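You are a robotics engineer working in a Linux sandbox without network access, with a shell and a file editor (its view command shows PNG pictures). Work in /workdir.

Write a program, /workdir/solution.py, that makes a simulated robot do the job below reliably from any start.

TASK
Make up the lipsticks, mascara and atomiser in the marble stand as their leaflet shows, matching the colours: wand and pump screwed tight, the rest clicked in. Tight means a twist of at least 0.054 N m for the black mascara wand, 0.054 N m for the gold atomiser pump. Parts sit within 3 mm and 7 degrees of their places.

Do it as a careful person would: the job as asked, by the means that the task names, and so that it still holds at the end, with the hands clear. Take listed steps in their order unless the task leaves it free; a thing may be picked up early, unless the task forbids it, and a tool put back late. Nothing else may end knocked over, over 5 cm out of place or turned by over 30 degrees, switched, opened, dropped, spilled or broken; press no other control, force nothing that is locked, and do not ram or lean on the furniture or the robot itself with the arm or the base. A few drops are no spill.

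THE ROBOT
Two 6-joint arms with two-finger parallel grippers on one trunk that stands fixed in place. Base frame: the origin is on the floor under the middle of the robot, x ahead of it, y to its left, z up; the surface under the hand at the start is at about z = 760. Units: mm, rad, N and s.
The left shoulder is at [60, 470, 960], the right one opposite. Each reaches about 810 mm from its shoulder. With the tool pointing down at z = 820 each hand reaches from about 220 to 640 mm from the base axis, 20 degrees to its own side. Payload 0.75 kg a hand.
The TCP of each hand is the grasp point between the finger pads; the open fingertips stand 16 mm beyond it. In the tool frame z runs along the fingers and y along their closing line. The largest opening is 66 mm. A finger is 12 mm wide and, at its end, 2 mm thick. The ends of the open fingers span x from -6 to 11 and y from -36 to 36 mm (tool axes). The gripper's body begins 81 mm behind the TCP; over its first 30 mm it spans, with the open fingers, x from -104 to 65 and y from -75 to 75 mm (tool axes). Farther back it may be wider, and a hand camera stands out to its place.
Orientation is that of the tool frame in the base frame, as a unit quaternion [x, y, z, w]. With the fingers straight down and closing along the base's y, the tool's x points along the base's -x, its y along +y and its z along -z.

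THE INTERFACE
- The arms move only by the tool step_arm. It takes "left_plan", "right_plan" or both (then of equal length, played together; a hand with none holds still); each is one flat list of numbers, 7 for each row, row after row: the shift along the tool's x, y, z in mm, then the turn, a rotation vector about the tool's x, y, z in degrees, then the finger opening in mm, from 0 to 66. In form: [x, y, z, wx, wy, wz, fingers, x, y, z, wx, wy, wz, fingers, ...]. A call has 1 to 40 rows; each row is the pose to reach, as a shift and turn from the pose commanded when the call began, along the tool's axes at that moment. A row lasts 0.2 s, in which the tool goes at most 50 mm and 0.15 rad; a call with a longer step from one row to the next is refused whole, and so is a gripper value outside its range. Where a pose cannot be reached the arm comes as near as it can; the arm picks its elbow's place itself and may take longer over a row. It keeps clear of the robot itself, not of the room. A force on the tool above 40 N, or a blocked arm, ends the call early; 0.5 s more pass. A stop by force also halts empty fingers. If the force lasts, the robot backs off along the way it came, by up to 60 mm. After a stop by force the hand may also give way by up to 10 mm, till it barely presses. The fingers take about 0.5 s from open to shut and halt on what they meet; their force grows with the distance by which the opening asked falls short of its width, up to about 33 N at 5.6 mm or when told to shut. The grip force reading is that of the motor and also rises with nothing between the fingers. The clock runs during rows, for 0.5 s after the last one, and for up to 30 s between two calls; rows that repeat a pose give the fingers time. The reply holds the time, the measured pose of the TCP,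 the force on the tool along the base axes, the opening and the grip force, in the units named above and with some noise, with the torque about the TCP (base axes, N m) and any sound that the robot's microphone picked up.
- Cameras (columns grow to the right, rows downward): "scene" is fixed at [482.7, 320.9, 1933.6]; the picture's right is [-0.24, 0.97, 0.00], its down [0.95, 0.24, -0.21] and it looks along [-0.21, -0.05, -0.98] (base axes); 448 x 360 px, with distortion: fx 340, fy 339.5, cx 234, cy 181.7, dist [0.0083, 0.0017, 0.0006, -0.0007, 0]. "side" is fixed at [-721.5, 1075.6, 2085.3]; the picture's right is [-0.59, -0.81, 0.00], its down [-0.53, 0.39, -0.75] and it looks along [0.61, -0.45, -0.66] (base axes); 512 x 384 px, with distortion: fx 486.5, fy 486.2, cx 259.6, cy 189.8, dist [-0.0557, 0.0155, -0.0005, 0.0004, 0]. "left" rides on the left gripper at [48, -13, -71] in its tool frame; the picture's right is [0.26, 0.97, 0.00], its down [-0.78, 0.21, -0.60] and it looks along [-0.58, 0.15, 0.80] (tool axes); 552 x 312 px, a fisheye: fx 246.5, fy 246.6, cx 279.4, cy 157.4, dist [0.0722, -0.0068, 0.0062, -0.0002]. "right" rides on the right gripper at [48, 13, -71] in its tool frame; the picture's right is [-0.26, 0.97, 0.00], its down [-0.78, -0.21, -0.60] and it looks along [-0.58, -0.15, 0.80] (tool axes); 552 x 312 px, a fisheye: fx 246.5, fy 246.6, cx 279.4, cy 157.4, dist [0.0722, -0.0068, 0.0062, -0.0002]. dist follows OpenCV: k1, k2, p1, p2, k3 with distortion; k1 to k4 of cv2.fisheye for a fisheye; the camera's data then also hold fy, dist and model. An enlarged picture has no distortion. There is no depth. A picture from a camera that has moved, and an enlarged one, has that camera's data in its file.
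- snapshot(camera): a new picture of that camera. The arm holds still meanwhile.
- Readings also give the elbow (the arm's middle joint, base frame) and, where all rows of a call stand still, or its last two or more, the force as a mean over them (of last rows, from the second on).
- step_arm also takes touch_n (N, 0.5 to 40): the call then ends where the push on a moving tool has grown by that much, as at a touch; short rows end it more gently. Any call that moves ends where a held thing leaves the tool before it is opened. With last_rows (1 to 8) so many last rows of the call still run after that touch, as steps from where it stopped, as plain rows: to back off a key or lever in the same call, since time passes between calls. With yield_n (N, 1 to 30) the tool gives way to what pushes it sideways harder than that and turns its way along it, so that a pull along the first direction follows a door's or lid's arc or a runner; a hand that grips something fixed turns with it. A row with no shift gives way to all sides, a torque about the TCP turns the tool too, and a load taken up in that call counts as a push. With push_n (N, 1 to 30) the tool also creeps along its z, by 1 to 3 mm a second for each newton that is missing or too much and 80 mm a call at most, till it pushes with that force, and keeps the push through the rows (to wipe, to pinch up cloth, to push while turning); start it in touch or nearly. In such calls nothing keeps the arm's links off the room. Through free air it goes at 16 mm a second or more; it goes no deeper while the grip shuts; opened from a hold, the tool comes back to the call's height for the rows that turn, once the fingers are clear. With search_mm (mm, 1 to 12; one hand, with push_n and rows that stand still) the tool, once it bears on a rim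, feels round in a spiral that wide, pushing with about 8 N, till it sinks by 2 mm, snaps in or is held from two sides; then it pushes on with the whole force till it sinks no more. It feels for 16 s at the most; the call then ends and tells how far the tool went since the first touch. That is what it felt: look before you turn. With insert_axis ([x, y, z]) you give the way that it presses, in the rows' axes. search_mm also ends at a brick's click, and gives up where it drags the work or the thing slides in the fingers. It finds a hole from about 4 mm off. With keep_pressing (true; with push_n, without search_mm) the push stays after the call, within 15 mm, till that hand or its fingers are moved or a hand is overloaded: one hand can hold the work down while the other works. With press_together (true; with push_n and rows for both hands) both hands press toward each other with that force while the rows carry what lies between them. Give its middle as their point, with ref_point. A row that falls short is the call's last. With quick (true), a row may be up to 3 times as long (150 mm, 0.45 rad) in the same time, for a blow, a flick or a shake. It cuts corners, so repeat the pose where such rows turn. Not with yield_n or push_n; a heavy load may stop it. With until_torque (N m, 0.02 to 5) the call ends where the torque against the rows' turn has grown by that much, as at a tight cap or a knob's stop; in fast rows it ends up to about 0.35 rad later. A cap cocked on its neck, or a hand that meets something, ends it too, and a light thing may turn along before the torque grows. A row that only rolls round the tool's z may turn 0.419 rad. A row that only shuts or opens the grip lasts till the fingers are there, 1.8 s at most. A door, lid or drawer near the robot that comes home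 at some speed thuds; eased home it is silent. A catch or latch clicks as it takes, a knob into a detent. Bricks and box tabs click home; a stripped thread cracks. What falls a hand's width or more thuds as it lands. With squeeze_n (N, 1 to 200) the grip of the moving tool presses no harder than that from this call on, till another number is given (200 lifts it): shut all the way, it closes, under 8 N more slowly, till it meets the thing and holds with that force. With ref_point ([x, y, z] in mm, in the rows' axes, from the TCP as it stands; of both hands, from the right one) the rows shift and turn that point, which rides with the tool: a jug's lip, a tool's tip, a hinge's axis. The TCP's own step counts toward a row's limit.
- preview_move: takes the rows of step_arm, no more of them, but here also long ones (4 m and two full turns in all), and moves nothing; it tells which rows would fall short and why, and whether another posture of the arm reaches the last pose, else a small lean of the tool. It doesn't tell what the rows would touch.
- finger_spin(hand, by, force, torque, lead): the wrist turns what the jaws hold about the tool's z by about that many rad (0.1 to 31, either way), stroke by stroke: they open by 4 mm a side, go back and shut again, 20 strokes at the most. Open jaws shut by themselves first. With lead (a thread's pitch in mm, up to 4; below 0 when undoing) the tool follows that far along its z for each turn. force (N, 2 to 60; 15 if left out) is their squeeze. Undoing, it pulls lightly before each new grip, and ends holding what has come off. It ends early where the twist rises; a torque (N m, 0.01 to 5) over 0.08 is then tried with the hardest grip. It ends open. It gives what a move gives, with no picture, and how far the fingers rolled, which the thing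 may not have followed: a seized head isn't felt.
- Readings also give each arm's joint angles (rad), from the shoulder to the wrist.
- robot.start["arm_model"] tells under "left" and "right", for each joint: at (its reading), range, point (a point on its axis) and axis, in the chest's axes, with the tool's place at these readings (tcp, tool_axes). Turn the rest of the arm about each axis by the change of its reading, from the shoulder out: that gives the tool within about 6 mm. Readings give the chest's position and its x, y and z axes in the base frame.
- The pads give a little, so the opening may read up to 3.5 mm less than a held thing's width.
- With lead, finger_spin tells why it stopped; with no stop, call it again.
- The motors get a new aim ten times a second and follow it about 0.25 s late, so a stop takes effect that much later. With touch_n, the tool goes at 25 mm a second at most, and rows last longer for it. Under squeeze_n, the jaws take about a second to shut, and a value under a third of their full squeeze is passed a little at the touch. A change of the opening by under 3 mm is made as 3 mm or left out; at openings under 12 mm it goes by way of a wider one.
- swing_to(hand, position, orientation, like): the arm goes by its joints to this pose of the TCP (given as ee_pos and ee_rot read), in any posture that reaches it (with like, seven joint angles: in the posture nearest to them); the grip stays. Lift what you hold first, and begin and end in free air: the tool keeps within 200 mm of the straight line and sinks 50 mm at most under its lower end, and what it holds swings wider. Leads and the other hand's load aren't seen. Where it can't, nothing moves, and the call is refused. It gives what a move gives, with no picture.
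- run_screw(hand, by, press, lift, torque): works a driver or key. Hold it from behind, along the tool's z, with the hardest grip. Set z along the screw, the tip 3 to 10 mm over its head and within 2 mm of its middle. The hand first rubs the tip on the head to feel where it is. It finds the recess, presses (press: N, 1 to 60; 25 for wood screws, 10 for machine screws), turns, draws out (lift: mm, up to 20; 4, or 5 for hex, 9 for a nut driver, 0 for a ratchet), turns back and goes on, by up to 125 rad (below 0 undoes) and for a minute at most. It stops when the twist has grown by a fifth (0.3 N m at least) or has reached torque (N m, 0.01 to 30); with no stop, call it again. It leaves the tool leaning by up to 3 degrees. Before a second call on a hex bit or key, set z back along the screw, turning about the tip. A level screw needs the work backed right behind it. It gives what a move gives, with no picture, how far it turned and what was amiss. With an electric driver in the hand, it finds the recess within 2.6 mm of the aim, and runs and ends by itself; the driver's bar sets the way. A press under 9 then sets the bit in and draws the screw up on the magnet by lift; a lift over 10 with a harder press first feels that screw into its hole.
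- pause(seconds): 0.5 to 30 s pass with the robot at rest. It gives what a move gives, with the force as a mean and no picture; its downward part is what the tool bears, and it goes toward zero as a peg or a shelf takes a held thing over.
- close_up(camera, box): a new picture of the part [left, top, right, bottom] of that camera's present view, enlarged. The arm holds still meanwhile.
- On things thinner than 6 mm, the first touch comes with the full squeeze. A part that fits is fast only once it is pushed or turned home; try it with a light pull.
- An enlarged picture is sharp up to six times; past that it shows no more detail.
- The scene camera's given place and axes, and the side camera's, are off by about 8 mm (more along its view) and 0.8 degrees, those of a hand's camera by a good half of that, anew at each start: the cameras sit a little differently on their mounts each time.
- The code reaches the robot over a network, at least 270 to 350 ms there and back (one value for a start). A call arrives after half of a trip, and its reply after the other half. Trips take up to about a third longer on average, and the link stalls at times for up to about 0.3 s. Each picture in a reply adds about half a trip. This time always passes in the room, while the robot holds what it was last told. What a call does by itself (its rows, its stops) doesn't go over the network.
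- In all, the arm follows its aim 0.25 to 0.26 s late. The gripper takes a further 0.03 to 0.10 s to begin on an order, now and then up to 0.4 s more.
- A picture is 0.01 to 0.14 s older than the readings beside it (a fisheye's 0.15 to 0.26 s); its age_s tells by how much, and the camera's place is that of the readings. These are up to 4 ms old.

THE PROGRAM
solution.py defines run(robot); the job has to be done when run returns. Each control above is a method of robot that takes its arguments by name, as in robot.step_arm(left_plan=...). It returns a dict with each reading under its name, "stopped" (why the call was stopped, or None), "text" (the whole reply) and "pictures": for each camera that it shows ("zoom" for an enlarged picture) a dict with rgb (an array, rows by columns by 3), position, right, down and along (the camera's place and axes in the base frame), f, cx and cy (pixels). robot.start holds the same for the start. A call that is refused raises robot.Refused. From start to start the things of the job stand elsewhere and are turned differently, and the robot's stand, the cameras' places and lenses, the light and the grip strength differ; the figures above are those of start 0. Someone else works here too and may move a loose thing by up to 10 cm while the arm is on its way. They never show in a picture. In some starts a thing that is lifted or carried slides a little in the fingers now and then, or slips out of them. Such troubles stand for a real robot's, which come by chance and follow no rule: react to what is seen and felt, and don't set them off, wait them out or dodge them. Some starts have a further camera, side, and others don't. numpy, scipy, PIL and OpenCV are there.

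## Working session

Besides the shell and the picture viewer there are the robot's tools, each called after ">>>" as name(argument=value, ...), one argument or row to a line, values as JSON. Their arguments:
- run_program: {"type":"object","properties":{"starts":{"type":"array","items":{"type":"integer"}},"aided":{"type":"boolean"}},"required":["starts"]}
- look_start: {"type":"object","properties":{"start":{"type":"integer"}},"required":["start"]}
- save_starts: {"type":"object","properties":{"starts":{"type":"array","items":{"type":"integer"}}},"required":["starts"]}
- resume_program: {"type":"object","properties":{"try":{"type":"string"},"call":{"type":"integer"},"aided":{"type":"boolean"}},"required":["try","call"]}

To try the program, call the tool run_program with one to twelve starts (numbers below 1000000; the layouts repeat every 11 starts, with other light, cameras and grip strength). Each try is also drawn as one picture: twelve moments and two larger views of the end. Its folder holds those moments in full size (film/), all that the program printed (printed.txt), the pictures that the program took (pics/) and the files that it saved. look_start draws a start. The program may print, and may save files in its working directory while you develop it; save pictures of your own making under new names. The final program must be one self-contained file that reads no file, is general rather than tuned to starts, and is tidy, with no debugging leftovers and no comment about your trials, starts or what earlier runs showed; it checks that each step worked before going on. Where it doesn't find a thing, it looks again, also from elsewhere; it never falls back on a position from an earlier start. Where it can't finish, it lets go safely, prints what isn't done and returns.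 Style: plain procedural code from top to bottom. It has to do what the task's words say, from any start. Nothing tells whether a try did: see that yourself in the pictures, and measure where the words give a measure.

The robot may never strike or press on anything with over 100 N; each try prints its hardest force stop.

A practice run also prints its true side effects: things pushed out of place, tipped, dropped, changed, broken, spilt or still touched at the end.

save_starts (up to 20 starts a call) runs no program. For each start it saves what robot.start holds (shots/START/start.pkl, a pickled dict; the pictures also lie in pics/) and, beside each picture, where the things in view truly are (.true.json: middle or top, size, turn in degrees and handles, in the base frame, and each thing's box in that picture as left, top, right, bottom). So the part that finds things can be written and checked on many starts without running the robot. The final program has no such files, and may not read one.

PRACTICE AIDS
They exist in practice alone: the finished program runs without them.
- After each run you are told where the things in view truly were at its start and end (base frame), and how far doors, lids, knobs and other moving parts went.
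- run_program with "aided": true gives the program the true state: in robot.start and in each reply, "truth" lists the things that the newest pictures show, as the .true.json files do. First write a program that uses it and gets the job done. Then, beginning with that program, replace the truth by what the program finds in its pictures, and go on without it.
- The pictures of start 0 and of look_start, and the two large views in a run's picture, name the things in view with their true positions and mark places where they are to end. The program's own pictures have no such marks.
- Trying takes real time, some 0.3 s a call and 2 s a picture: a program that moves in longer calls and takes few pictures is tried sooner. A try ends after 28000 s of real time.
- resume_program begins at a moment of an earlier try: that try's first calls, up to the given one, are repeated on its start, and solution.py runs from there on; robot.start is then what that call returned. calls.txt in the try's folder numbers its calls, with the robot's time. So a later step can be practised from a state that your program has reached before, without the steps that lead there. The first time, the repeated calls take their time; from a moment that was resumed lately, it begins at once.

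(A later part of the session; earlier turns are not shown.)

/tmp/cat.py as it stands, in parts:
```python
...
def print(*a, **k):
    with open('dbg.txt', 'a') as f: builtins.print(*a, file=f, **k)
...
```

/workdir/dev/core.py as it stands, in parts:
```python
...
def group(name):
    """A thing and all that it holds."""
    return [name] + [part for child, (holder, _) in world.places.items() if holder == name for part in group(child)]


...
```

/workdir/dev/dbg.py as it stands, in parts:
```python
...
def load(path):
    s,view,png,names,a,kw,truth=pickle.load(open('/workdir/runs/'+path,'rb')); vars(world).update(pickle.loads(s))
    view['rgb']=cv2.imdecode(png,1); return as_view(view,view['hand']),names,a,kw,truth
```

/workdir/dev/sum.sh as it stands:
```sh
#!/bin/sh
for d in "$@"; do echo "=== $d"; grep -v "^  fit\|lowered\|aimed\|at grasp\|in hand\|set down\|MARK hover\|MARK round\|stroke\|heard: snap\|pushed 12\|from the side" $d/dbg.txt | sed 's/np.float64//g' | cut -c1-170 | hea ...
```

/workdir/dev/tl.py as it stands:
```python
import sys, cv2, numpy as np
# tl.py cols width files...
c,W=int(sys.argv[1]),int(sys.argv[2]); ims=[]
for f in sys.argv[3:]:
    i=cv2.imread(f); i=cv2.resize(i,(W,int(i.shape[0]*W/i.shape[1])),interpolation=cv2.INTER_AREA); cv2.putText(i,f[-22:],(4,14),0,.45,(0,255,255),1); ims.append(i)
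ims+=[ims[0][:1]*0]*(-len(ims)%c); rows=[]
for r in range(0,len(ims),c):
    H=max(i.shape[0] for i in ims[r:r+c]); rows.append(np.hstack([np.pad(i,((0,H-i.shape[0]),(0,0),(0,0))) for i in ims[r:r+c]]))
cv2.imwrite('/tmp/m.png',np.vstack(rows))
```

```bash
cd /workdir/runs; show(){ grep -B$3 -A$4 -m1 "$2" 037_start$1/dbg.txt | sed 's/np.float64//g' | cut -c1-190; echo; }; show 42 "the purple cover is not where" 14 3; show 45 "the purple case is not where" 8 1; show 49 "the red case is not where" 7 1;  show 50 "the red case is not where" 7 1; show 51 "the neck is not where" 10 1; grep -c MOVED 037*/dbg.txt; grep -h "TEXT" 037*/dbg.txt | grep -v "heard: snap" | sed 's/#[0-9]*//' | sort | uniq -c
```

```text
at grasp [-0.13  0.42 -1.15 -0.    0.    0.  ]
  fit 290 #463 right z1.5 purple cover(1) all 0.73 own 0.73 B -1.00 S -1.00 moved [-0.05 -0.11  0.76] [ 0.63  0.48 -0.16]
in hand [11.34  0.43 40.9 ] 21.8
  fit 291 #465 right z1.5 purple cover(1) all 0.89 own 0.89 B -1.00 S -1.00 moved [ 0.01 -0.03  0.05] [ 0.03 -0.04 -0.2 ]
  fit 292 #466 right z1.0 purple cover(13) all 0.75 own 0.65 B 1.00 S 0.84 moved [ 0.04 -0.02 -0.01] [-0.02 -0.06 -0.07]
set down [-0.72 -2.24 -0.65 -0.01  0.01 -0.01]
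  fit 293 #471 right z1.0 barrel(12) all 0.75 own 0.82 B 0.69 S 0.88 moved [ 0.18 -0.12 -0.23] [-0.01  0.03 -0.06]
  fit 294 #471 right z1.0 purple cover(1) all 0.45 own 0.45 B -1.00 S -1.00 moved [-0.4   0.4   0.01] [0.01 0.01 0.03]
  fit 295 #472 right z2.0 purple cover(1) all 0.63 own 0.63 B -1.00 S -1.00 moved [-0.06 -0.53  0.03] [0.01 0.02 0.1 ]
  fit 296 #475 left z1.0 barrel(12) all 0.83 own 0.00 B 0.94 S 0.91 moved [-0.13 -0.25 -0.07] [-0.03  0.01  0.01]
  fit 297 #475 left z1.0 purple cover(1) all 0.76 own 0.76 B -1.00 S -1.00 moved [0.36 0.56 0.02] [-0.01  0.    0.04]
  fit 298 #477 left z1.0 barrel(12) all 0.80 own 0.00 B 0.88 S 0.88 moved [ 0.64 -0.31  0.58] [-0.06 -0.1  -0.02]
  fit 299 #477 left z1.0 purple cover(1) all 0.13 own 0.13 B -1.00 S -1.00 moved [1.95 3.87 0.02] [-0.  0.  0.]
  fit 300 #478 left z2.1 purple cover(1) all 0.05 own 0.05 B -1.00 S -1.00 moved [0.71 0.39 0.  ] [0. 0. 0.]
Trouble: the purple cover is not where it was
== MARK mishap purple cover call 478
  fit 301 #486 right z1.0 pump(7) all 0.82 own 0.78 B 0.94 S -1.00 moved [ 0.43 -0.24 -0.76] [-0.09  0.    0.03]
  fit 302 #489 left z1.0 barrel(5) all 0.81 own 0.86 B -1.00 S 0.90 moved [-1.15 -0.47 -0.71] [ 0.03  0.12 -0.14]

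set down [ 0.   -1.79 -0.31 -0.    0.   -0.  ]
  fit 44 #99 right z1.0 red case(13) all 0.89 own 0.83 B 0.97 S 0.98 moved [-0.06 -0.48 -0.72] [-0.11 -0.02 -0.02]
  fit 45 #99 right z1.0 purple case(1) all 0.57 own 0.57 B -1.00 S -1.00 moved [ 0.37 -1.71  0.05] [0.01 0.02 1.05]
  fit 46 #102 left z1.0 red case(13) all 0.89 own 0.93 B 0.94 S 0.92 moved [ 0.57 -1.22  0.27] [-0.23 -0.    0.04]
  fit 47 #102 left z1.0 purple case(1) all 0.80 own 0.80 B -1.00 S -1.00 moved [ 0.49 -0.24 -0.09] [ 0.03 -0.    0.54]
  fit 48 #104 left z1.0 red case(13) all 0.85 own 0.42 B 0.88 S 0.91 moved [ 0.22 -0.91  0.04] [-0.14 -0.04 -0.07]
  fit 49 #104 left z1.0 purple case(1) all 0.01 own 0.01 B -1.00 S -1.00 moved [ 1.59 -0.72  0.  ] [-0.    0.    0.21]
  fit 50 #105 left z2.1 purple case(1) all 0.00 own 0.00 B -1.00 S -1.00 moved [-0.13  0.43  0.  ] [ 0.   -0.   -0.28]
Trouble: the purple case is not where it was
== MARK mishap purple case call 105

  fit 22 #43 right z1.0 stand(13) all 0.81 own 0.92 B 0.69 S 0.92 moved [ 0.53  0.03 -0.39] [ 0.03 -0.09  0.  ]
  fit 23 #43 right z1.0 red case(1) all 0.62 own 0.62 B -1.00 S -1.00 moved [-0.11 -1.25 -0.19] [ 0.02 -0.01 -0.5 ]
  fit 24 #46 left z1.0 stand(13) all 0.86 own 0.96 B 1.00 S 0.96 moved [-0.52  0.72  0.38] [ 0.07 -0.    0.02]
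  fit 25 #46 left z1.0 red case(1) all 0.80 own 0.80 B -1.00 S -1.00 moved [ 0.27  0.1  -0.17] [ 0.01 -0.04  0.32]
  fit 26 #48 left z1.0 stand(13) all 0.85 own 0.97 B 1.00 S 0.97 moved [-0.24 -0.12  0.23] [-0.01 -0.06  0.08]
  fit 27 #48 left z1.0 red case(1) all 0.03 own 0.03 B -1.00 S -1.00 moved [11.39 -5.58  0.06] [-0.01  0.01 -0.43]
  fit 28 #49 left z2.1 red case(1) all 0.02 own 0.02 B -1.00 S -1.00 moved [1.5  0.12 0.01] [-0.    0.   -0.48]
Trouble: the red case is not where it was
== MARK mishap red case call 49

  fit 23 #44 right z1.0 red case(1) all 0.48 own 0.48 B -1.00 S -1.00 moved [ 0.74 -1.4  -0.31] [ 0.02 -0.05  0.85]
  fit 24 #45 right z2.1 red case(1) all 0.54 own 0.54 B -1.00 S -1.00 moved [-0.38 -0.27  0.1 ] [ 0.    0.08 -0.46]
  fit 25 #48 left z1.0 stand(13) all 0.73 own 0.50 B 0.83 S 0.50 moved [ 1.5  -0.56  0.88] [ 0.09 -0.09  0.11]
  fit 26 #48 left z1.0 red case(1) all 0.79 own 0.79 B -1.00 S -1.00 moved [ 0.75 -0.92 -0.23] [ 0.01 -0.04 -0.05]
  fit 27 #50 left z1.0 stand(13) all 0.77 own 0.88 B 0.69 S 0.88 moved [-0.02 -0.47  1.13] [ 0.   -0.03  0.11]
  fit 28 #50 left z1.0 red case(1) all 0.07 own 0.07 B -1.00 S -1.00 moved [15.11 -5.1   0.08] [-0.01  0.01  1.24]
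  fit 29 #51 left z2.2 red case(1) all 0.09 own 0.09 B -1.00 S -1.00 moved [ 0.59 -2.16 -0.04] [ 0.   -0.01  0.16]
Trouble: the red case is not where it was
== MARK mishap red case call 51

  fit 254 #551 right z1.0 neck(14) all 0.79 own 0.78 B 0.96 S 0.00 moved [-0.3  -0.03  0.19] [0.04 0.05 0.03]
at grasp [-0.15 -0.42 -0.02 -0.    0.   -0.  ]
  fit 255 #557 right z1.5 neck(1) all 0.49 own 0.49 B -1.00 S -1.00 moved [-0.11  0.31  0.05] [ 0.43 -0.01  0.  ]
in hand [ 6.72 -0.15 26.11] 13.6
  fit 256 #560 right z1.5 neck(1) all 0.44 own 0.44 B -1.00 S -1.00 moved [-0.07 -0.37  0.67] [-1.33 -0.39  0.01]
  fit 257 #561 right z1.0 neck(14) all 0.72 own 0.48 B 1.00 S 0.73 moved [-0.02 -0.06  0.03] [0.  0.1 0. ]
set down [-0.63 -0.42 -0.7  -0.    0.   -0.  ]
  fit 258 #566 right z1.0 barrel(13) all 0.74 own 0.00 B 0.97 S 0.81 moved [-0.05 -0.33 -0.35] [-0.04  0.05 -0.04]
  fit 259 #566 right z1.0 neck(1) all 0.27 own 0.27 B -1.00 S -1.00 moved [ -2.54 -15.38   0.1 ] [-0.02  0.   -0.03]
  fit 260 #567 right z2.2 neck(1) all 0.34 own 0.34 B -1.00 S -1.00 moved [-0.5  -0.82 -0.02] [ 0.   -0.01 -0.  ]
Trouble: the neck is not where it was
== MARK mishap neck call 567

037_start39/dbg.txt:0
037_start42/dbg.txt:0
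037_start44/dbg.txt:0
037_start45/dbg.txt:0
037_start46/dbg.txt:0
037_start47/dbg.txt:0
037_start48/dbg.txt:3
037_start49/dbg.txt:0
037_start50/dbg.txt:0
037_start51/dbg.txt:0
037_start52/dbg.txt:0
037_start54/dbg.txt:0
      7     step_arm TEXT ['heard: thud']
      2     step_arm TEXT ['stopped in row 3 (left hand): the held thing left the tool; the commanded pose is now the measured one']
```

```bash
cd /workdir/runs; grep -A75 -m1 "EVENT slip right flask" 037_start48/dbg.txt | sed 's/np.float64//g' | grep -v "^  fit.* z1.0\|^  fit.*own 0.[0-3]" | cut -c1-170 | head -40; echo; grep -B42 -m1 "purple refill does not go in" 037_start48/dbg.txt | sed 's/np.float64//g' | cut -c1-170 | head -44
```

```text
EVENT slip right flask call 268
  EVENT dropped at [310.84  36.4  876.11]
   !!! MOVED #270 red lipstick cover [325.0, -3.0, 786.0] -94.0 -> [337.0, -22.0, 784.0] -170.0 89
   !!! MOVED #270 purple lipstick cover [383.0, -7.0, 786.0] -94.0 -> [402.0, -15.0, 784.0] -109.0 88
Trouble: the flask has slipped out
== MARK mishap flask call 271
  fit 122 #285 left z2.0 flask(1) all 0.40 own 0.40 B -1.00 S -1.00 moved [0.05 2.58 0.11] [ 3.95 -0.06 -0.  ]
  candidate table [361.  25. 774.] [(0.4), (0.35), (0.22), (0.21)]
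  candidate table [365. -97. 787.] [(0.27), (0.32), (0.26), (0.28)]
  candidate table [345. -59. 804.] [(0.25), (0.24), (0.27), (0.24)]
  candidate table [397.   9. 787.] [(0.15), (0.23), (0.22), (0.17)]
  fit 139 #292 right z2.0 flask(1) all 0.52 own 0.52 B -1.00 S -1.00 moved [-0.05  2.66  3.76] [ 4.05  0.09 -0.03]
  fit 140 #292 right z2.0 flask(1) all 0.52 own 0.52 B -1.00 S -1.00 moved [-0.   -2.48  0.25] [-7.84 -0.   -0.  ]
  fit 142 #292 right z2.0 flask(1) all 0.56 own 0.56 B -1.00 S -1.00 moved [-0.01 -5.36  0.11] [-8.26 -0.03 -0.02]
  candidate table [361.  35. 774.] [(0.52), (0.52), (0.38), (0.56)]
  candidate table [ 345. -119.  804.] [(0.18), (0.24), (0.29), (0.15)]
  candidate table [ 399. -119.  787.] [(0.21), (0.23), (0.2), (0.15)]
  candidate table [327.  19. 804.] [(0.38), (0.39), (0.36), (0.39)]
  confirm table [[0.25, 0.22], [0.19, 0.16]]
  candidate table [353.  31. 774.] [(0.37), (0.32), (0.3), (0.22)]
  fit 166 #308 left z1.9 flask(1) all 0.41 own 0.41 B -1.00 S -1.00 moved [-0.03 11.62  1.26] [13.57 -0.06 -0.05]
  fit 169 #308 left z1.9 flask(1) all 0.47 own 0.47 B -1.00 S -1.00 moved [-0.04  0.6  -1.23] [-10.26   0.08   0.04]
  candidate table [365. -95. 787.] [(0.41), (0.24), (0.12), (0.47)]
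  candidate table [367. -59. 804.] [(0.27), (0.22), (0.34), (0.19)]

  fit 486 #564 left z2.0 purple refill(1) all 0.59 own 0.59 B -1.00 S -1.00 moved [-0.55 -0.15  0.03] [ 0.   -0.   -0.82]
   !!! MOVED #569 teal atomiser flask [352.0, 37.0, 782.0] -129.0 -> [359.0, 47.0, 774.0] -21.0 90
at grasp [-1.72  1.59 -8.81  0.01  0.01 -0.  ]
  fit 487 #573 left z1.5 purple refill(1) all 0.33 own 0.33 B -1.00 S -1.00 moved [-3.85  2.16 -0.88] [ 1.19  1.42 -0.02]
in hand [10.96 -0.82 58.47] 10.8
  fit 488 #575 left z1.5 purple refill(1) all 0.29 own 0.29 B -1.00 S -1.00 moved [-1.77  1.63  0.46] [1.78 1.64 0.05]
  fit 489 #575 left z1.5 purple refill(1) all 0.44 own 0.44 B -1.00 S -1.00 moved [1.91 5.42 1.59] [ 5.8  -2.14 -0.05]
  fit 490 #576 left z1.0 purple refill(13) all 0.72 own 0.27 B 0.00 S 0.82 moved [ 0.02 -0.01 -0.04] [-0.04  0.01 -0.01]
  fit 491 #578 left z1.0 purple refill(13) all 0.68 own 0.36 B 0.67 S 0.80 moved [ 0.02 -0.01 -0.23] [-0.1   0.06 -0.  ]
== MARK hover purple refill call 578
  fit 492 #580 left z1.5 purple refill(13) all 0.68 own 0.47 B 0.00 S 0.70 moved [ 0.05 -0.01 -0.01] [ 0.04 -0.02 -0.02]
  aimed purple refill [-0.07  0.43 39.84] 0.2
  lowered [-0.77  0.27 33.39]
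  lowered [-0.52  0.7  29.15]
  lowered [-0.31  1.67 28.93]
  fit 493 #587 left z1.5 purple refill(13) all 0.65 own 0.38 B 0.00 S 0.81 moved [ 0.13 -0.01 -0.08] [-0.02 -0.15  0.01]
  aimed purple refill [-0.78  0.24 34.87] 0.4
  lowered [ 0.45  1.96 29.15]
  fit 494 #590 left z1.5 purple refill(13) all 0.56 own 0.40 B 0.00 S 0.71 moved [ 0.1  -0.02 -0.04] [-0.03 -0.1   0.02]
  aimed purple refill [ 0.5  -0.06 33.47] 0.2
  lowered [ 0.36  1.13 29.13]
  fit 495 #593 left z1.5 purple refill(13) all 0.65 own 0.40 B 0.00 S 0.83 moved [ 0.07 -0.04  0.06] [ 0.   -0.06 -0.  ]
  aimed purple refill [-0.28  0.09 35.74] 0.4
  lowered [ 0.57  1.17 29.29]
  fit 496 #596 left z1.5 purple refill(13) all 0.65 own 0.45 B 0.00 S 0.81 moved [-0.03  0.   -0.09] [ 0.03 -0.05  0.  ]
  aimed purple refill [ 0.35  0.82 37.15] 0.3
  lowered [ 0.34  0.85 29.02]
  fit 497 #599 left z1.5 purple refill(13) all 0.67 own 0.42 B 0.00 S 0.79 moved [ 0.11 -0.04  0.04] [-0.03 -0.13  0.04]
  aimed purple refill [ 0.04 -0.12 34.15] 0.3
  lowered [ 0.5   0.27 29.58]
  fit 498 #602 left z1.5 purple refill(13) all 0.58 own 0.43 B 0.00 S 0.63 moved [-0.08 -0.06  0.04] [-0.01  0.13 -0.01]
  aimed purple refill [ 1.48  1.32 34.96] 0.3
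  lowered [ 0.38  0.7  29.46]
  fit 499 #605 left z1.5 purple refill(13) all 0.62 own 0.40 B 0.00 S 0.88 moved [ 0.25 -0.06 -0.01] [-0.01 -0.26  0.02]
  aimed purple refill [-1.32 -0.86 32.  ] 0.2
  lowered [-0.25  0.74 28.8 ]
  fit 500 #608 left z1.5 purple refill(13) all 0.60 own 0.42 B 0.00 S 0.84 moved [ 0.17 -0.06 -0.16] [ 0.02 -0.37 -0.04]
  aimed purple refill [-0.3  -0.12 32.  ] 0.2
  lowered [ 0.75  1.06 27.7 ]
  fit 501 #611 left z1.5 purple refill(13) all 0.66 own 0.41 B 0.00 S 0.81 moved [ 0.05 -0.05 -0.11] [-0.01 -0.06 -0.03]
  aimed purple refill [ 0.82 -0.63 34.67] 0.3
  lowered [ 0.65  0.87 28.58]
Trouble: the purple refill does not go in
```

```bash
cd /workdir/runs; grep -B9 -A6 "left the tool; the" 037*/dbg.txt | sed 's/np.float64//g; s/037_start//; s/.dbg.txt//' | cut -c1-170 | head -50; grep -h -B1 "^in hand" 037*/dbg.txt | python3 -c "
import sys,re,collections
d=collections.defaultdict(list); n=None
for l in sys.stdin:
    m=re.search(r'z\d\.\d (.*)\(1\)',l)
    if m: n=m.group(1)
    elif l.startswith('in hand'): d[n].append(float(l.split()[-1]))
for k,v in d.items(): print(k,sorted(v)[:3],sorted(v)[-3:])"; grep -h "at grasp" 037*/dbg.txt | tr -d '[]' | awk '{print $5}' | sort -n | awk '{a[NR]=$1} END{print NR, a[1],a[2],a[3],a[4],a[5],a[int(NR/2)],a[NR-1],a[NR]}'
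```

```text
42-at grasp [-0.04  0.46 -0.   -0.    0.    0.  ]
42-== MARK round pump call 802
42-  stroke 0 0.043 [-0.01  0.06  0.03  0.04  0.03] 31.3 [([395.0, 101.0, 822.0], 0)]
42-  stroke 1 0.043 [-0.    0.03  0.03 -0.01 -0.  ] 31.3 [([395.0, 101.0, 821.0], 0)]
42-  stroke 2 0.043 [0.06 0.04 0.04 0.06 0.04] 30.9 [([395.0, 101.0, 820.0], 0)]
42-  stroke 3 0.043 [ 0.01  0.04  0.01 -0.    0.02] 30.3 [([395.0, 101.0, 819.0], 0)]
42-  stroke 4 0.043 [ 0.02  0.01  0.05 -0.02 -0.  ] 30.9 [([395.0, 101.0, 818.0], 0)]
42-  stroke 5 0.043 [ 0.03  0.03 -0.    0.01  0.01] 30.3 [([395.0, 101.0, 817.0], 0)]
42-  stroke 6 0.043 [-0.    0.04  0.02  0.11  0.05] 31.3 [([395.0, 101.0, 817.0], 0)]
42:   #870 step_arm TEXT ['stopped in row 3 (left hand): the held thing left the tool; the commanded pose is now the measured one']
42:Trouble: stopped in row 3 (left hand): the held thing left the tool; the commanded pose is now the measured one
42-== MARK mishap pump call 870
42-  fit 408 #878 right z1.0 teal cover(4) all 0.84 own 0.82 B 1.00 S -1.00 moved [-0.65 -0.94 -0.11] [-0.03  0.04  0.12]
42-  fit 409 #881 left z1.0 wand(9) all 0.79 own 0.81 B -1.00 S 0.89 moved [ 0.87  0.13 -1.5 ] [-0.05  0.06  0.13]
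42-  fit 410 #883 left z1.0 pump(13) all 0.70 own 0.27 B 1.00 S 0.80 moved [-0.47  0.47  1.03] [ 0.04 -0.01 -0.02]
42-  fit 411 #885 left z1.0 pump(13) all 0.72 own 0.26 B 0.98 S 0.86 moved [-0.32  0.14  0.18] [-0.01  0.02  0.03]
42-  fit 412 #887 left z1.0 pump(13) all 0.72 own 0.24 B 0.98 S 0.85 moved [ 0.21 -0.08  0.39] [ 0.01 -0.04 -0.03]
42-at grasp [ 0.38 -0.09 -0.36 -0.   -0.    0.  ]
42-== MARK round pump call 889
42:   #900 step_arm TEXT ['stopped in row 3 (left hand): the held thing left the tool; the commanded pose is now the measured one']
42:Trouble: stopped in row 3 (left hand): the held thing left the tool; the commanded pose is now the measured one
42-== MARK mishap pump call 900
42-  fit 413 #908 right z1.0 teal cover(4) all 0.85 own 0.82 B 1.00 S -1.00 moved [-0.54  0.03  0.3 ] [0.04 0.02 0.04]
42-  fit 414 #911 left z1.0 wand(9) all 0.76 own 0.79 B -1.00 S 0.87 moved [ 1.44  0.9  -0.51] [-0.07 -0.05  0.29]
42-  fit 415 #913 left z1.0 wand(12) all 0.76 own 0.77 B 0.93 S 0.85 moved [-0.33 -0.32  0.12] [ 0.04 -0.01  0.05]
42-  fit 416 #913 left z1.0 pump(1) all 0.82 own 0.82 B -1.00 S -1.00 moved [-0.62  0.08 -3.62] [-0.09 -1.15  0.01]
42-  fit 417 #914 left z1.9 pump(1) all 0.68 own 0.68 B -1.00 S -1.00 moved [-0.83  0.48 -3.91] [-0.49 -0.8   0.05]
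red case [22.7, 22.7, 22.8] [22.9, 22.9, 23.1]
purple case [22.7, 22.7, 22.8] [23.0, 23.0, 23.0]
barrel [18.7, 18.7, 18.7] [19.0, 19.0, 19.1]
flask [26.8, 26.8, 26.8] [27.1, 27.1, 27.1]
red refill [14.4, 14.4, 14.4] [14.6, 14.6, 14.6]
purple refill [10.8, 14.3, 14.3] [14.6, 14.6, 14.6]
red cover [20.5, 20.7, 20.7] [21.8, 21.9, 21.9]
purple cover [20.4, 20.4, 20.5] [21.8, 21.9, 21.9]
neck [12.7, 12.8, 12.9] [13.7, 13.8, 13.9]
wand [19.2, 19.4, 19.4] [19.5, 19.5, 19.6]
pump [19.5, 19.7, 19.7] [19.8, 20.0, 20.0]
teal cover [19.0, 19.1, 19.2] [19.8, 20.0, 20.1]
302 -8.81 -4.38 -4.25 -2.96 -2.64 -0.05 2.04 2.98
```

```bash
cd /workdir/runs; grep -A42 -m1 "EVENT table purple case" 037_start46/dbg.txt | sed 's/np.float64//g' | cut -c1-150 | head -34; echo; grep -A42 -m1 "EVENT table barrel" 037_start54/dbg.txt | sed 's/np.float64//g' | grep "cand\|conf\|found\|z1.0" | cut -c1-150 | head -34
```

```text
EVENT table purple case call 95
  EVENT shift [63.69 37.76  0.  ]
  fit 46 #98 left z1.0 red case(13) all 0.83 own 0.96 B 0.87 S 0.90 moved [ 0.15 -0.66 -0.25] [-0.2  -0.06  0.1 ]
  fit 47 #98 left z1.0 purple case(1) all 0.09 own 0.09 B -1.00 S -1.00 moved [ 10.77 -12.     0.04] [ 0.01 -0.   -0.32]
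  fit 48 #99 left z2.0 purple case(1) all 0.03 own 0.03 B -1.00 S -1.00 moved [-0.08 -0.46 -0.  ] [-0.    0.    0.12]
Trouble: the purple case is not where it was
== MARK mishap purple case call 99
  fit 49 #107 right z1.0 pump(11) all 0.75 own 0.75 B 0.68 S -1.00 moved [-1.42 -0.42  1.11] [0.1  0.05 0.08]
  fit 50 #110 left z1.0 red case(2) all 0.91 own 0.89 B -1.00 S 0.91 moved [ 0.    0.41 -0.36] [0.02 0.04 0.01]
  fit 51 #112 left z1.0 red case(13) all 0.76 own 0.90 B 0.87 S 0.88 moved [ 0.1  -0.62  0.26] [-0.1  -0.06  0.  ]
  fit 52 #113 left z2.1 purple case(1) all 0.17 own 0.17 B -1.00 S -1.00 moved [ 1.59 -6.95  0.08] [0.03 0.08 0.5 ]
  fit 53 #113 left z2.1 purple case(1) all 0.22 own 0.22 B -1.00 S -1.00 moved [-0.06 -2.26 -7.66] [-8.63 -0.13 -0.16]
  fit 54 #113 left z2.1 purple case(1) all 0.30 own 0.30 B -1.00 S -1.00 moved [ 0.01 -0.82 -0.43] [-1.3  -0.01  0.02]
  fit 55 #113 left z2.1 purple case(1) all 0.19 own 0.19 B -1.00 S -1.00 moved [0.   0.84 1.05] [ 5.23  0.07 -0.02]
  candidate table [443.  11. 792.] [(0.17), (0.22), (0.3), (0.19)]
  fit 56 #114 left z2.1 purple case(1) all 0.35 own 0.35 B -1.00 S -1.00 moved [ 1.18 -1.21 -0.  ] [ 0.1  -0.37 -6.45]
  fit 57 #114 left z2.1 purple case(1) all 0.53 own 0.53 B -1.00 S -1.00 moved [ 0.06  1.59 -0.63] [ 8.03 -0.17 -0.03]
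  fit 58 #114 left z2.1 purple case(1) all 0.47 own 0.47 B -1.00 S -1.00 moved [0.01 1.58 0.46] [ 7.79 -0.    0.01]
  fit 59 #114 left z2.1 purple case(1) all 0.44 own 0.44 B -1.00 S -1.00 moved [-0.02  5.3  -0.65] [12.    0.02 -0.07]
  candidate table [327.  55. 779.] [(0.35), (0.53), (0.47), (0.44)]
  fit 60 #115 left z2.1 purple case(1) all 0.27 own 0.27 B -1.00 S -1.00 moved [ 0.06 -3.23 -1.47] [-6.88 -0.1  -0.02]
  fit 61 #115 left z2.1 purple case(1) all 0.24 own 0.24 B -1.00 S -1.00 moved [-0.04  2.58 -1.8 ] [4.87 0.02 0.01]
  fit 62 #115 left z2.1 purple case(1) all 0.43 own 0.43 B -1.00 S -1.00 moved [-0.11  0.41  0.22] [18.6  -0.03  0.11]
  fit 63 #115 left z2.1 purple case(1) all 0.24 own 0.24 B -1.00 S -1.00 moved [ 0.08 -3.7  -1.41] [-4.97 -0.07 -0.06]
  candidate table [457. -25. 785.] [(0.27), (0.24), (0.43), (0.24)]
  fit 64 #116 left z2.1 purple case(1) all 0.38 own 0.38 B -1.00 S -1.00 moved [-0.04 -4.82 -0.75] [-10.43   0.13   0.13]
  fit 65 #116 left z2.1 purple case(1) all 0.45 own 0.45 B -1.00 S -1.00 moved [-0.11 -0.5   0.99] [18.68 -0.   -0.02]
  fit 66 #116 left z2.1 purple case(1) all 0.19 own 0.19 B -1.00 S -1.00 moved [ 4.82 -1.26  0.1 ] [ 0.14  0.08 -9.9 ]
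  fit 67 #116 left z2.1 purple case(1) all 0.43 own 0.43 B -1.00 S -1.00 moved [0.07 0.07 0.19] [ 4.76 -0.14 -0.07]
  candidate table [481. -15. 785.] [(0.38), (0.45), (0.19), (0.43)]
  fit 68 #118 left z1.0 purple case(14) all 0.71 own 0.32 B 0.87 S 0.92 moved [-0.59 -0.96  1.11] [-0.68 -0.08  0.06]
  fit 69 #119 left z2.2 purple case(1) all 0.41 own 0.41 B -1.00 S -1.00 moved [ 0.01 -5.8  -0.73] [ 2.85 -0.03 -0.19]
  fit 70 #119 left z2.2 purple case(1) all 0.29 own 0.29 B -1.00 S -1.00 moved [0.02 7.34 6.91] [ 4.11  0.09 -0.09]
  fit 71 #122 right z1.0 purple case(14) all 0.64 own 0.28 B 0.95 S 0.84 moved [ 0.36  1.11 -1.91] [ 0.39 -0.03  0.02]

  fit 78 #172 left z1.0 purple case(13) all 0.93 own 0.93 B 0.97 S 0.95 moved [ 0.4  -0.56 -0.19] [-0.09 -0.07 -0.08]
  fit 79 #172 left z1.0 barrel(1) all 0.24 own 0.24 B -1.00 S -1.00 moved [ 1.78 -5.22  0.02] [0.   0.   0.23]
  fit 81 #181 right z1.0 pump(10) all 0.73 own 0.76 B 0.97 S -1.00 moved [0.23 1.29 0.12] [0.02 0.03 0.01]
  fit 82 #184 left z1.0 purple case(3) all 0.95 own 0.83 B -1.00 S 0.97 moved [-0.27  0.23  0.04] [-0.01  0.01 -0.05]
  fit 83 #186 left z1.0 purple case(13) all 0.81 own 0.98 B 0.89 S 0.96 moved [ 0.18 -0.07 -0.02] [0.   0.04 0.04]
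  candidate table [321.  61. 790.] [(0.65), (0.22), (0.22), (0.79)]
  fit 88 #190 left z1.0 barrel(14) all 0.78 own 0.36 B 0.96 S 0.95 moved [ 1.55  0.12 -1.59] [ 1.39  0.07 -0.02]
  fit 91 #194 left z1.0 barrel(14) all 0.66 own 0.28 B 0.99 S 0.94 moved [0.02 3.29 4.66] [-1.16 -0.27 -0.1 ]
  confirm table [[0.46, 0.41], [0.34, 0.32]]
found barrel table [301.3   51.42 769.79] [0.84 0.54 0.  ] [([325.0, 64.0, 790.0], 0)]
  fit 94 #198 left z1.0 purple case(13) all 0.76 own 0.86 B 0.88 S 0.91 moved [0.15 0.04 0.08] [-0.02 -0.05  0.03]
  fit 95 #198 left z1.0 barrel(1) all 0.43 own 0.43 B -1.00 S -1.00 moved [  0.04 -18.67   4.55] [-19.47   0.04   0.07]
  fit 97 #201 left z1.0 purple case(13) all 0.82 own 0.00 B 0.73 S 0.08 moved [0.45 0.52 0.2 ] [ 0.1  -0.08 -0.02]
  fit 98 #201 left z1.0 barrel(1) all 0.39 own 0.39 B -1.00 S -1.00 moved [-0.07 -0.81  7.63] [-5.2  -0.   -0.07]
  fit 100 #204 left z1.0 purple case(13) all 0.70 own 0.00 B 1.00 S 0.00 moved [-0.49 -0.15 -0.25] [-0.03  0.04  0.1 ]
  fit 101 #204 left z1.0 barrel(1) all 0.33 own 0.33 B -1.00 S -1.00 moved [-0.03  0.16 -1.17] [-0.72  0.05 -0.  ]
  fit 103 #213 right z1.0 pump(10) all 0.72 own 0.77 B 0.93 S -1.00 moved [-0.22  0.12 -0.2 ] [-0.03  0.02 -0.  ]
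  fit 104 #216 left z1.0 purple case(3) all 0.95 own 0.88 B -1.00 S 0.96 moved [-0.04 -0.63 -0.05] [-0.03  0.05 -0.03]
  fit 105 #218 left z1.0 purple case(13) all 0.77 own 0.81 B 0.95 S 0.90 moved [-0.65 -0.03  0.2 ] [0.01 0.14 0.03]
  candidate table [321.  61. 790.] [(0.72), (0.39), (0.35), (0.37)]
```

```bash
cd /workdir/dev; cat > t17.py <<'E'
import pickle,sys,numpy as np
log=pickle.load(open(f'/workdir/runs/{sys.argv[1]}/log.pkl','rb')); a,b=int(sys.argv[2]),int(sys.argv[3]); hand=sys.argv[4]; words=sys.argv[5:]
for n,k,kw,r in log:
    if a<=n<=b:
        t=[(t['name'][-14:],t['centre'],t['yaw'],t['tilt']) for t in r.get('truth',[]) or [] if any(w in t['name'] for w in words)]
        plan=[np.round(v[-7:],1).tolist() for kk,v in kw.items() if kk==hand+'_plan']
        print(n,k[:5],r.get('clock'),plan,kw.get('squeeze_n',''),r.get(hand+'_ee_pos'),r.get(hand+'_finger_gap'),r.get(hand+'_gripper_force'),r.get(hand+'_ft_force'),r.get(hand+'_ft_torque'),t,(r.get('stopped') or '')[:30])
E
python3 t17.py 037_start42 472 490 left "purple lipstick cover" | awk '{$4="";print}' | cut -c1-30,60-260 | grep -o "^[0-9]* [a-z_]* \|\[('.*" | paste -s | cut -c1-1500; echo; python3 t17.py 037_start42 858 870 left pump | cut -c1-230; echo;  python3 t17.py 037_start42 896 900 left pump | cut -c1-230; grep -A40 "fit 417 #914" ../runs/037_start42/dbg.txt | sed 's/np.float64//g' | grep -v "^  fit" | cut -c1-150 | head -14
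```

```text
472 close 	473 step_ 	[('lipstick cover', [299.0, 52.0, 782.0], -29.0, 0)]	474 step_ 	[('lipstick cover', [299.0, 52.0, 782.0], -29.0, 0)]	475 snaps 	476 step_ 	[('lipstick cover', [266.0, -26.0, 776.0], -8.0, 75)]	477 snaps 	478 close 	479 pause 	[('lipstick cover', [266.0, -29.0, 771.0], -2.0, 89)]	480 step_ 	[('lipstick cover', [266.0, -29.0, 771.0], -2.0, 89)]	481 step_ 	[('lipstick cover', [266.0, -29.0, 771.0], -2.0, 89)]	482 step_ 	[('lipstick cover', [266.0, -29.0, 771.0], -2.0, 89)]	483 step_ 	[('lipstick cover', [266.0, -29.0, 771.0], -2.0, 89)]	484 step_ 	[('lipstick cover', [266.0, -29.0, 771.0], -2.0, 89)]	485 step_ 	[('lipstick cover', [266.0, -29.0, 771.0], -2.0, 89)]	486 snaps 	487 step_ 	[('lipstick cover', [266.0, -29.0, 771.0], -2.0, 89)]	488 step_ 	[('lipstick cover', [266.0, -29.0, 771.0], -2.0, 89)]	489 snaps 	490 step_ 	[('lipstick cover', [266.0, -29.0, 771.0], -2.0, 89)]

858 step_ 1548.8 [[0.0, 0.0, 0.0, 0.0, 0.0, 0.0, 0.0]] 14 [396.3, 101.6, 844.7] 19.7 11.9 [2.2, -1.8, 0.1] [0.15, 0.08, -0.04] [(' atomiser pump', [395.0, 100.0, 817.0], 48.0, 0)] 
859 step_ 1550.2 [[0.0, 0.0, 0.0, 0.0, 0.0, 32.1, 0.0]]  [396.0, 101.9, 844.8] 19.7 12.4 [-0.5, 1.6, 0.7] [0.05, -0.05, 0.04] [(' atomiser pump', [395.0, 101.0, 817.0], 17.0, 0)] 
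860 step_ 1551.7 [[0.0, 0.0, 0.0, 0.0, 0.0, 32.1, 0.0]]  [396.3, 101.7, 844.7] 19.7 11.6 [1.4, -1.3, -0.2] [0.09, 0.01, 0.08] [(' atomiser pump', [395.0, 101.0, 817.0], -16.0, 0)] 
861 step_ 1553.2 [[0.0, 0.0, 0.0, 0.0, 0.0, 32.1, 0.0]]  [396.0, 101.9, 844.7] 19.7 11.6 [1.1, -2.6, 1.0] [0.12, 0.04, 0.06] [(' atomiser pump', [395.0, 101.0, 817.0], -48.0, 1)] 
862 step_ 1554.6 [[0.0, 0.0, 0.0, 0.0, 0.0, 32.1, 0.0]]  [395.9, 101.4, 844.7] 20.1 11.4 [1.3, -2.4, -0.2] [0.1, 0.04, 0.15] [(' atomiser pump', [395.0, 101.0, 817.0], -78.0, 0)] 
863 step_ 1556.1 [[0.0, 0.0, 0.0, 0.0, 0.0, 32.1, 0.0]]  [395.8, 101.8, 844.7] 20.4 13.4 [-0.4, -1.1, 0.2] [0.06, -0.03, 0.09] [(' atomiser pump', [395.0, 101.0, 817.0], -78.0, 0)] 
864 step_ 1557.4 [[0.0, 0.0, 0.0, 0.0, 0.0, 0.0, 30.8]] 200 [395.8, 101.7, 844.7] 31.3 0.0 [-1.0, 0.9, -0.2] [-0.05, -0.06, -0.02] [(' atomiser pump', [395.0, 101.0, 817.0], -77.0, 0)] 
865 step_ 1560.6 [[0.0, 0.0, 0.0, 0.0, 0.0, -160.4, 30.8]]  [395.1, 101.7, 844.5] 31.3 0.1 [0.7, -0.7, -0.7] [0.05, 0.05, -0.09] [(' atomiser pump', [395.0, 101.0, 817.0], -77.0, 0)] 
866 step_ 1562.3 [[0.0, 0.0, 0.0, 0.0, 0.0, 0.0, 0.0]] 14 [395.3, 101.6, 844.6] 20.1 12.7 [2.5, -3.2, 0.7] [0.23, 0.11, -0.05] [(' atomiser pump', [395.0, 101.0, 817.0], -77.0, 0)] 
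867 step_ 1563.8 [[0.0, 0.0, 0.0, 0.0, 0.0, 32.1, 0.0]]  [392.3, 100.7, 844.7] 19.4 10.4 [-3.0, 2.7, 2.5] [-0.04, 0.04, 0.14] [(' atomiser pump', [396.0, 100.0, 817.0], -76.0, 2)] 
868 step_ 1565.8 [[0.0, 0.0, 0.0, 0.0, 0.0, 32.1, 0.0]]  [392.6, 103.5, 845.9] 13.6 12.2 [-4.6, 3.7, 5.6] [0.04, -0.04, 0.09] [(' atomiser pump', [399.0, 98.0, 818.0], -76.0, 7)] 
869 step_ 1567.8 [[0.0, 0.0, 0.0, 0.0, 0.0, 32.1, 0.0]]  [396.8, 108.7, 847.4] 5.1 11.8 [-4.3, 4.8, 7.3] [0.02, 0.08, 0.04] [(' atomiser pump', [399.0, 97.0, 819.0], -76.0, 8)] 
870 step_ 1569.6 [[0.0, 0.0, 0.0, 0.0, 0.0, 32.1, 0.0]]  [399.9, 111.3, 847.3] 0.0 25.9 [-1.6, 1.1, 1.6] [0.01, -0.04, -0.06] [(' atomiser pump', [397.0, 97.0, 818.0], -75.0, 6)] stopped in row 3 (left hand): 

896 step_ 1613.4 [[0.0, 0.0, 0.0, 0.0, 0.0, -146.8, 34.8]]  [396.1, 101.3, 843.6] 35.0 0.0 [-0.4, 0.1, -1.0] [0.06, 0.04, -0.08] [(' atomiser pump', [395.0, 101.0, 817.0], -75.0, 0)] 
897 step_ 1615.5 [[0.0, 0.0, 0.0, 0.0, 0.0, 0.0, 0.0]] 14 [396.6, 100.8, 843.7] 20.1 11.9 [2.8, -3.0, 0.4] [0.13, 0.1, -0.01] [(' atomiser pump', [396.0, 100.0, 817.0], -75.0, 0)] 
898 step_ 1616.9 [[0.0, 0.0, 0.0, 0.0, 0.0, 32.1, 0.0]]  [392.4, 100.3, 843.6] 19.4 9.9 [-1.7, 0.0, 3.5] [0.07, 0.07, 0.16] [(' atomiser pump', [396.0, 100.0, 817.0], -77.0, 2)] 
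899 step_ 1618.9 [[0.0, 0.0, 0.0, 0.0, 0.0, 32.1, 0.0]]  [393.3, 103.1, 844.8] 14.6 12.5 [-3.0, 1.6, 4.2] [0.02, -0.09, 0.04] [(' atomiser pump', [399.0, 98.0, 818.0], -76.0, 7)] 
900 step_ 1621.5 [[0.0, 0.0, 0.0, 0.0, 0.0, 32.1, 0.0]]  [398.7, 110.0, 845.3] 0.0 25.7 [-1.8, 1.5, 0.8] [0.0, -0.1, -0.02] [(' atomiser pump', [401.0, 96.0, 820.0], -76.0, 9)] stopped in row 3 (left hand): 
  candidate flask [398.   100.17 823.15] [0, (0.68)]
  confirm flask [[0.6], [0.71]]
found pump flask [397.73 101.04 817.72] [-0.01  0.    1.  ] [([396.0, 100.0, 817.0], 0)]
at grasp [-0.72 -0.55  0.91 -0.    0.   -0.  ]
== MARK round pump call 928
  stroke 0 0.042 [0.15 0.11 0.2 ] 30.9 [([396.0, 99.0, 817.0], 0)]
seated pump [-0.26 -0.25  8.81] 0.0 [(0.62), (0.55)] [([396.0, 99.0, 817.0], 0)]
== MARK done pump True call 942 [ 4.3 12.8  8.3  2.   1.9  4.5] [ 3.6 13.9  6.2  0.7  1.2  3.5]
at grasp [ 0.66 -0.03  0.05  0.   -0.    0.  ]
in hand [ 6.34 -0.03 25.86] 20.1
set down [ 0.18 -1.12  0.36 -0.    0.    0.  ]
at grasp [ 1.06 -0.47  0.53  0.   -0.    0.01]
in hand [ 1.32  0.17 25.3 ] 19.7
```

```bash
cd /workdir/runs; python3 ../dev/tl.py 4 380 037_start46/fits/05[6-7].jpg 037_start54/fits/08[47].jpg 037_start48/fits/14[02].jpg 037_start51/fits/259.jpg 037_start51/fits/260.jpg
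```

```text
(no output)
```

View /tmp/m.png

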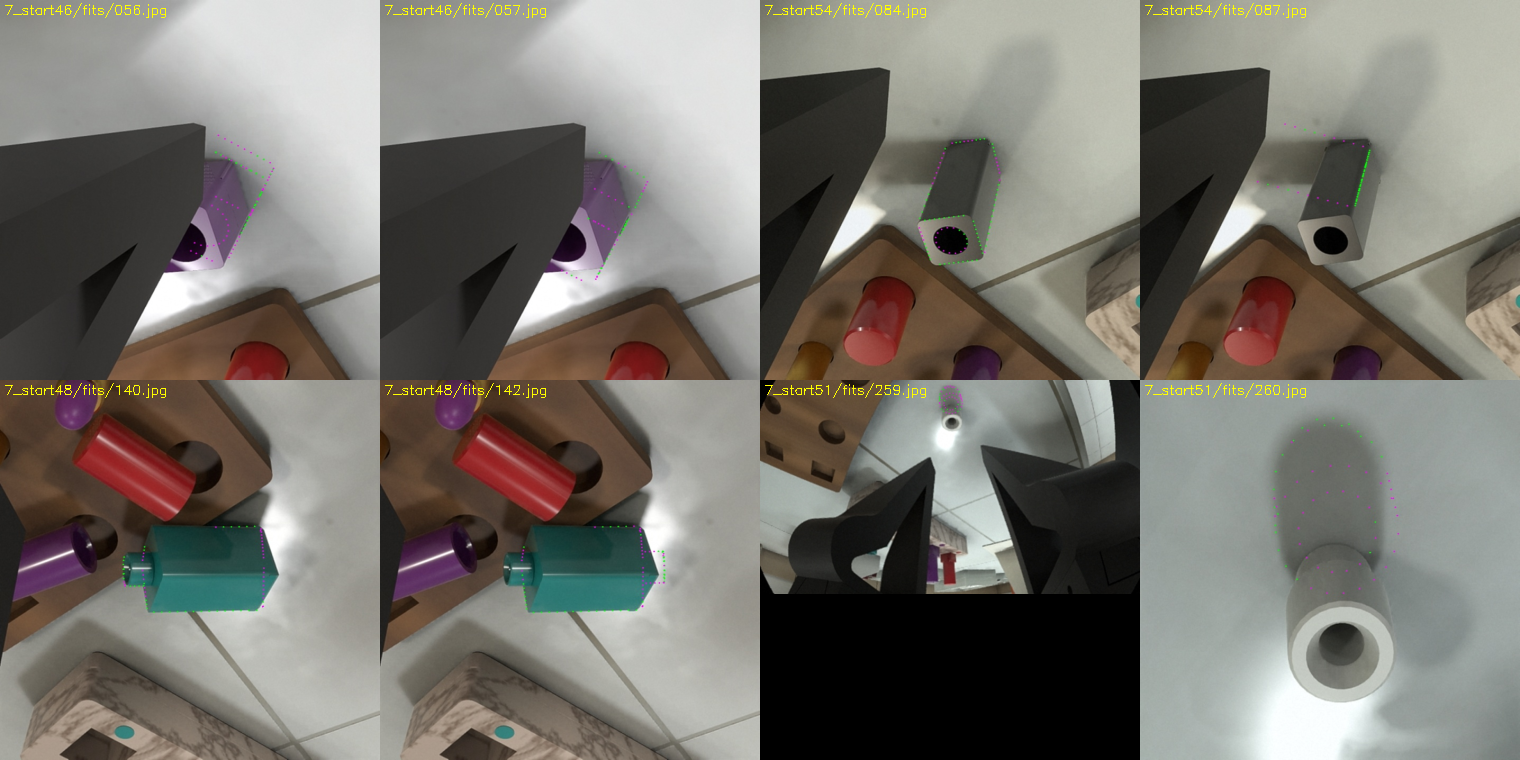

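```bash
cd /workdir/dev; cat > t24.py <<'E'
import pickle,sys,glob,numpy as np
from scipy.spatial.transform import Rotation
free=[];tight=[]
for d in sorted(glob.glob('/workdir/runs/'+sys.argv[1])):
    log=pickle.load(open(d+'/log.pkl','rb')); fr=[]; last={}; out={}
    for n,k,kw,r in log:
        p=kw.get('left_plan')
        tr={w:t for t in r.get('truth',[]) or [] for w in ('wand','pump') if w in t['name']}
        if p and not any(p[-7:-2]) and p[-2]>0:
            by=p[-2]; z=Rotation.from_quat(r['left_ee_rot']).as_matrix()[:,2]; T=-np.dot(r['left_ft_torque'],z)
            if p[-1]>5: fr=(fr+[T])[-6:]
            else:
                w=min(tr,key=lambda w:np.hypot(*np.subtract(tr[w]['centre'][:2],r['left_ee_pos'][:2])))
                turned=(last[w]['yaw']-tr[w]['yaw']+180)%360-180; tw=T-np.mean(fr)
                (free if turned>by*.8 else tight if turned<by*.2 else []).append(tw)
                out.setdefault(w,[]).append((int(turned),int(round(tw*100)),r['left_finger_gap'],tr[w]['tilt']))
        last.update(tr)
    for w,o in out.items():
        i=next((i for i,x in enumerate(o) if i>8 and x[0]<20),len(o)-2)
        print(d[-2:],w,len(o),' '.join(f'{a}:{b}'+(f'(g{g},t{t})' if g<19 or t>2 else '') for a,b,g,t in o[i-2:]))
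print('free',len(free),np.percentile(free,[1,50,90,99,100]).round(3)); print('tight',len(tight),np.percentile(tight,[0,5,25,50,90]).round(3))
E
python3 t24.py '037_*'
```

```text
39 wand 36 32:2 31:8 2:11 2:20
39 pump 36 32:10 31:10 0:20 0:20
42 wand 37 32:1 31:8 2:14 1:15 0:15
42 pump 45 32:1 30:10 0:5 -1:10 0:5(g13.6,t7) 0:-1(g5.1,t8) -1:-10(g0.0,t6) 2:10 -1:-1(g14.6,t7) 0:-7(g0.0,t9) 2:15 0:11 0:20
44 wand 36 32:1 31:16 5:15 1:11
44 pump 36 32:4 29:6 7:14 2:16
45 wand 34 32:6 32:7 32:6 32:17
45 pump 36 33:4 27:12 0:18 2:16
46 wand 37 32:0 32:11 3:17 1:15 0:18
46 pump 37 32:0 32:7 0:15 0:11(g19.2,t3) 0:12(g14.6,t7)
47 wand 35 32:3 31:16 3:21
47 pump 37 32:4 32:9 0:11 1:16 -2:15(g17.8,t5)
48 wand 36 32:6 32:11 1:18 3:18
49 wand 36 33:-4 29:13 0:20 0:14
50 wand 37 32:2 32:13 1:12 2:11 0:19
50 pump 35 33:5 30:16 0:16
51 wand 36 32:2 32:11 2:19 4:18
51 pump 37 32:0 32:10 7:12 1:16 1:5
52 wand 36 31:-1 32:8 6:20 2:17
52 pump 36 32:1 31:5 12:17 0:11 2:16
54 wand 36 32:0 31:12 5:19 3:13
54 pump 36 33:3(g20.2,t3) 26:19(g20.4,t3) 0:11(g17.2,t4) 2:18
free 747 [-0.048  0.015  0.051  0.122  0.187]
tight 53 [-0.103 -0.009  0.11   0.149  0.198]
```

```bash
cd /workdir/dev; cat >> t24.py <<'E'
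E
python3 - <<'E'
s=open('/workdir/dev/t24.py').read()
s=s.replace("        print(d[-2:],w,len(o),","        F.append([x[1] for x in o[:i-1]]); G.append([x[2] for x in o[:i-1]])\n        if len(sys.argv)>2: print(d[-2:],w,len(o),").replace("free=[];","F=[];G=[];free=[];")
s+="""
a=np.concatenate(F); print(len(a),a.mean().round(1),a.std().round(1),np.sort(a)[-15:]); print('max mean of 2',sorted(max(np.convolve(f,[.5,.5],'valid')) for f in F)[-5:])
print('lag1',np.corrcoef(np.concatenate([f[:-1] for f in F]),np.concatenate([f[1:] for f in F]))[0,1].round(2),'lag5',np.corrcoef(np.concatenate([f[:-5] for f in F]),np.concatenate([f[5:] for f in F]))[0,1].round(2)); print('run means',np.sort([np.mean(f) for f in F]).round(1)); print('gaps',[(min(g),max(g)) for g in G])
"""
open('/workdir/dev/t24.py','w').write(s)
E
python3 t24.py '037_*' | sed 's/np.float64//g'
```

```text
free 747 [-0.048  0.015  0.051  0.122  0.187]
tight 53 [-0.103 -0.009  0.11   0.149  0.198]
723 1.4 2.5 [ 6  6  6  6  6  6  7  7  7  7  7  8  8  8 10]
max mean of 2 [(5.5), (6.0), (6.0), (6.5), (6.5)]
lag1 0.1 lag5 0.1
run means [-0.6  0.3  0.4  0.5  0.5  0.5  0.6  0.6  0.8  1.   1.2  1.4  1.4  1.6
  1.7  1.7  2.   2.2  2.2  2.7  3.3  4. ]
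gaps [(19.8, 20.1), (18.8, 20.5), (20.1, 20.1), (19.0, 20.4), (20.0, 20.0), (18.9, 20.2), (19.9, 20.0), (18.9, 20.4), (19.8, 20.0), (18.8, 20.4), (19.8, 20.0), (19.1, 20.5), (20.0, 20.0), (19.8, 20.1), (20.0, 20.0), (18.9, 20.4), (19.8, 19.9), (19.1, 20.2), (19.9, 19.9), (18.8, 20.5), (19.9, 20.0), (19.0, 20.5)]
```

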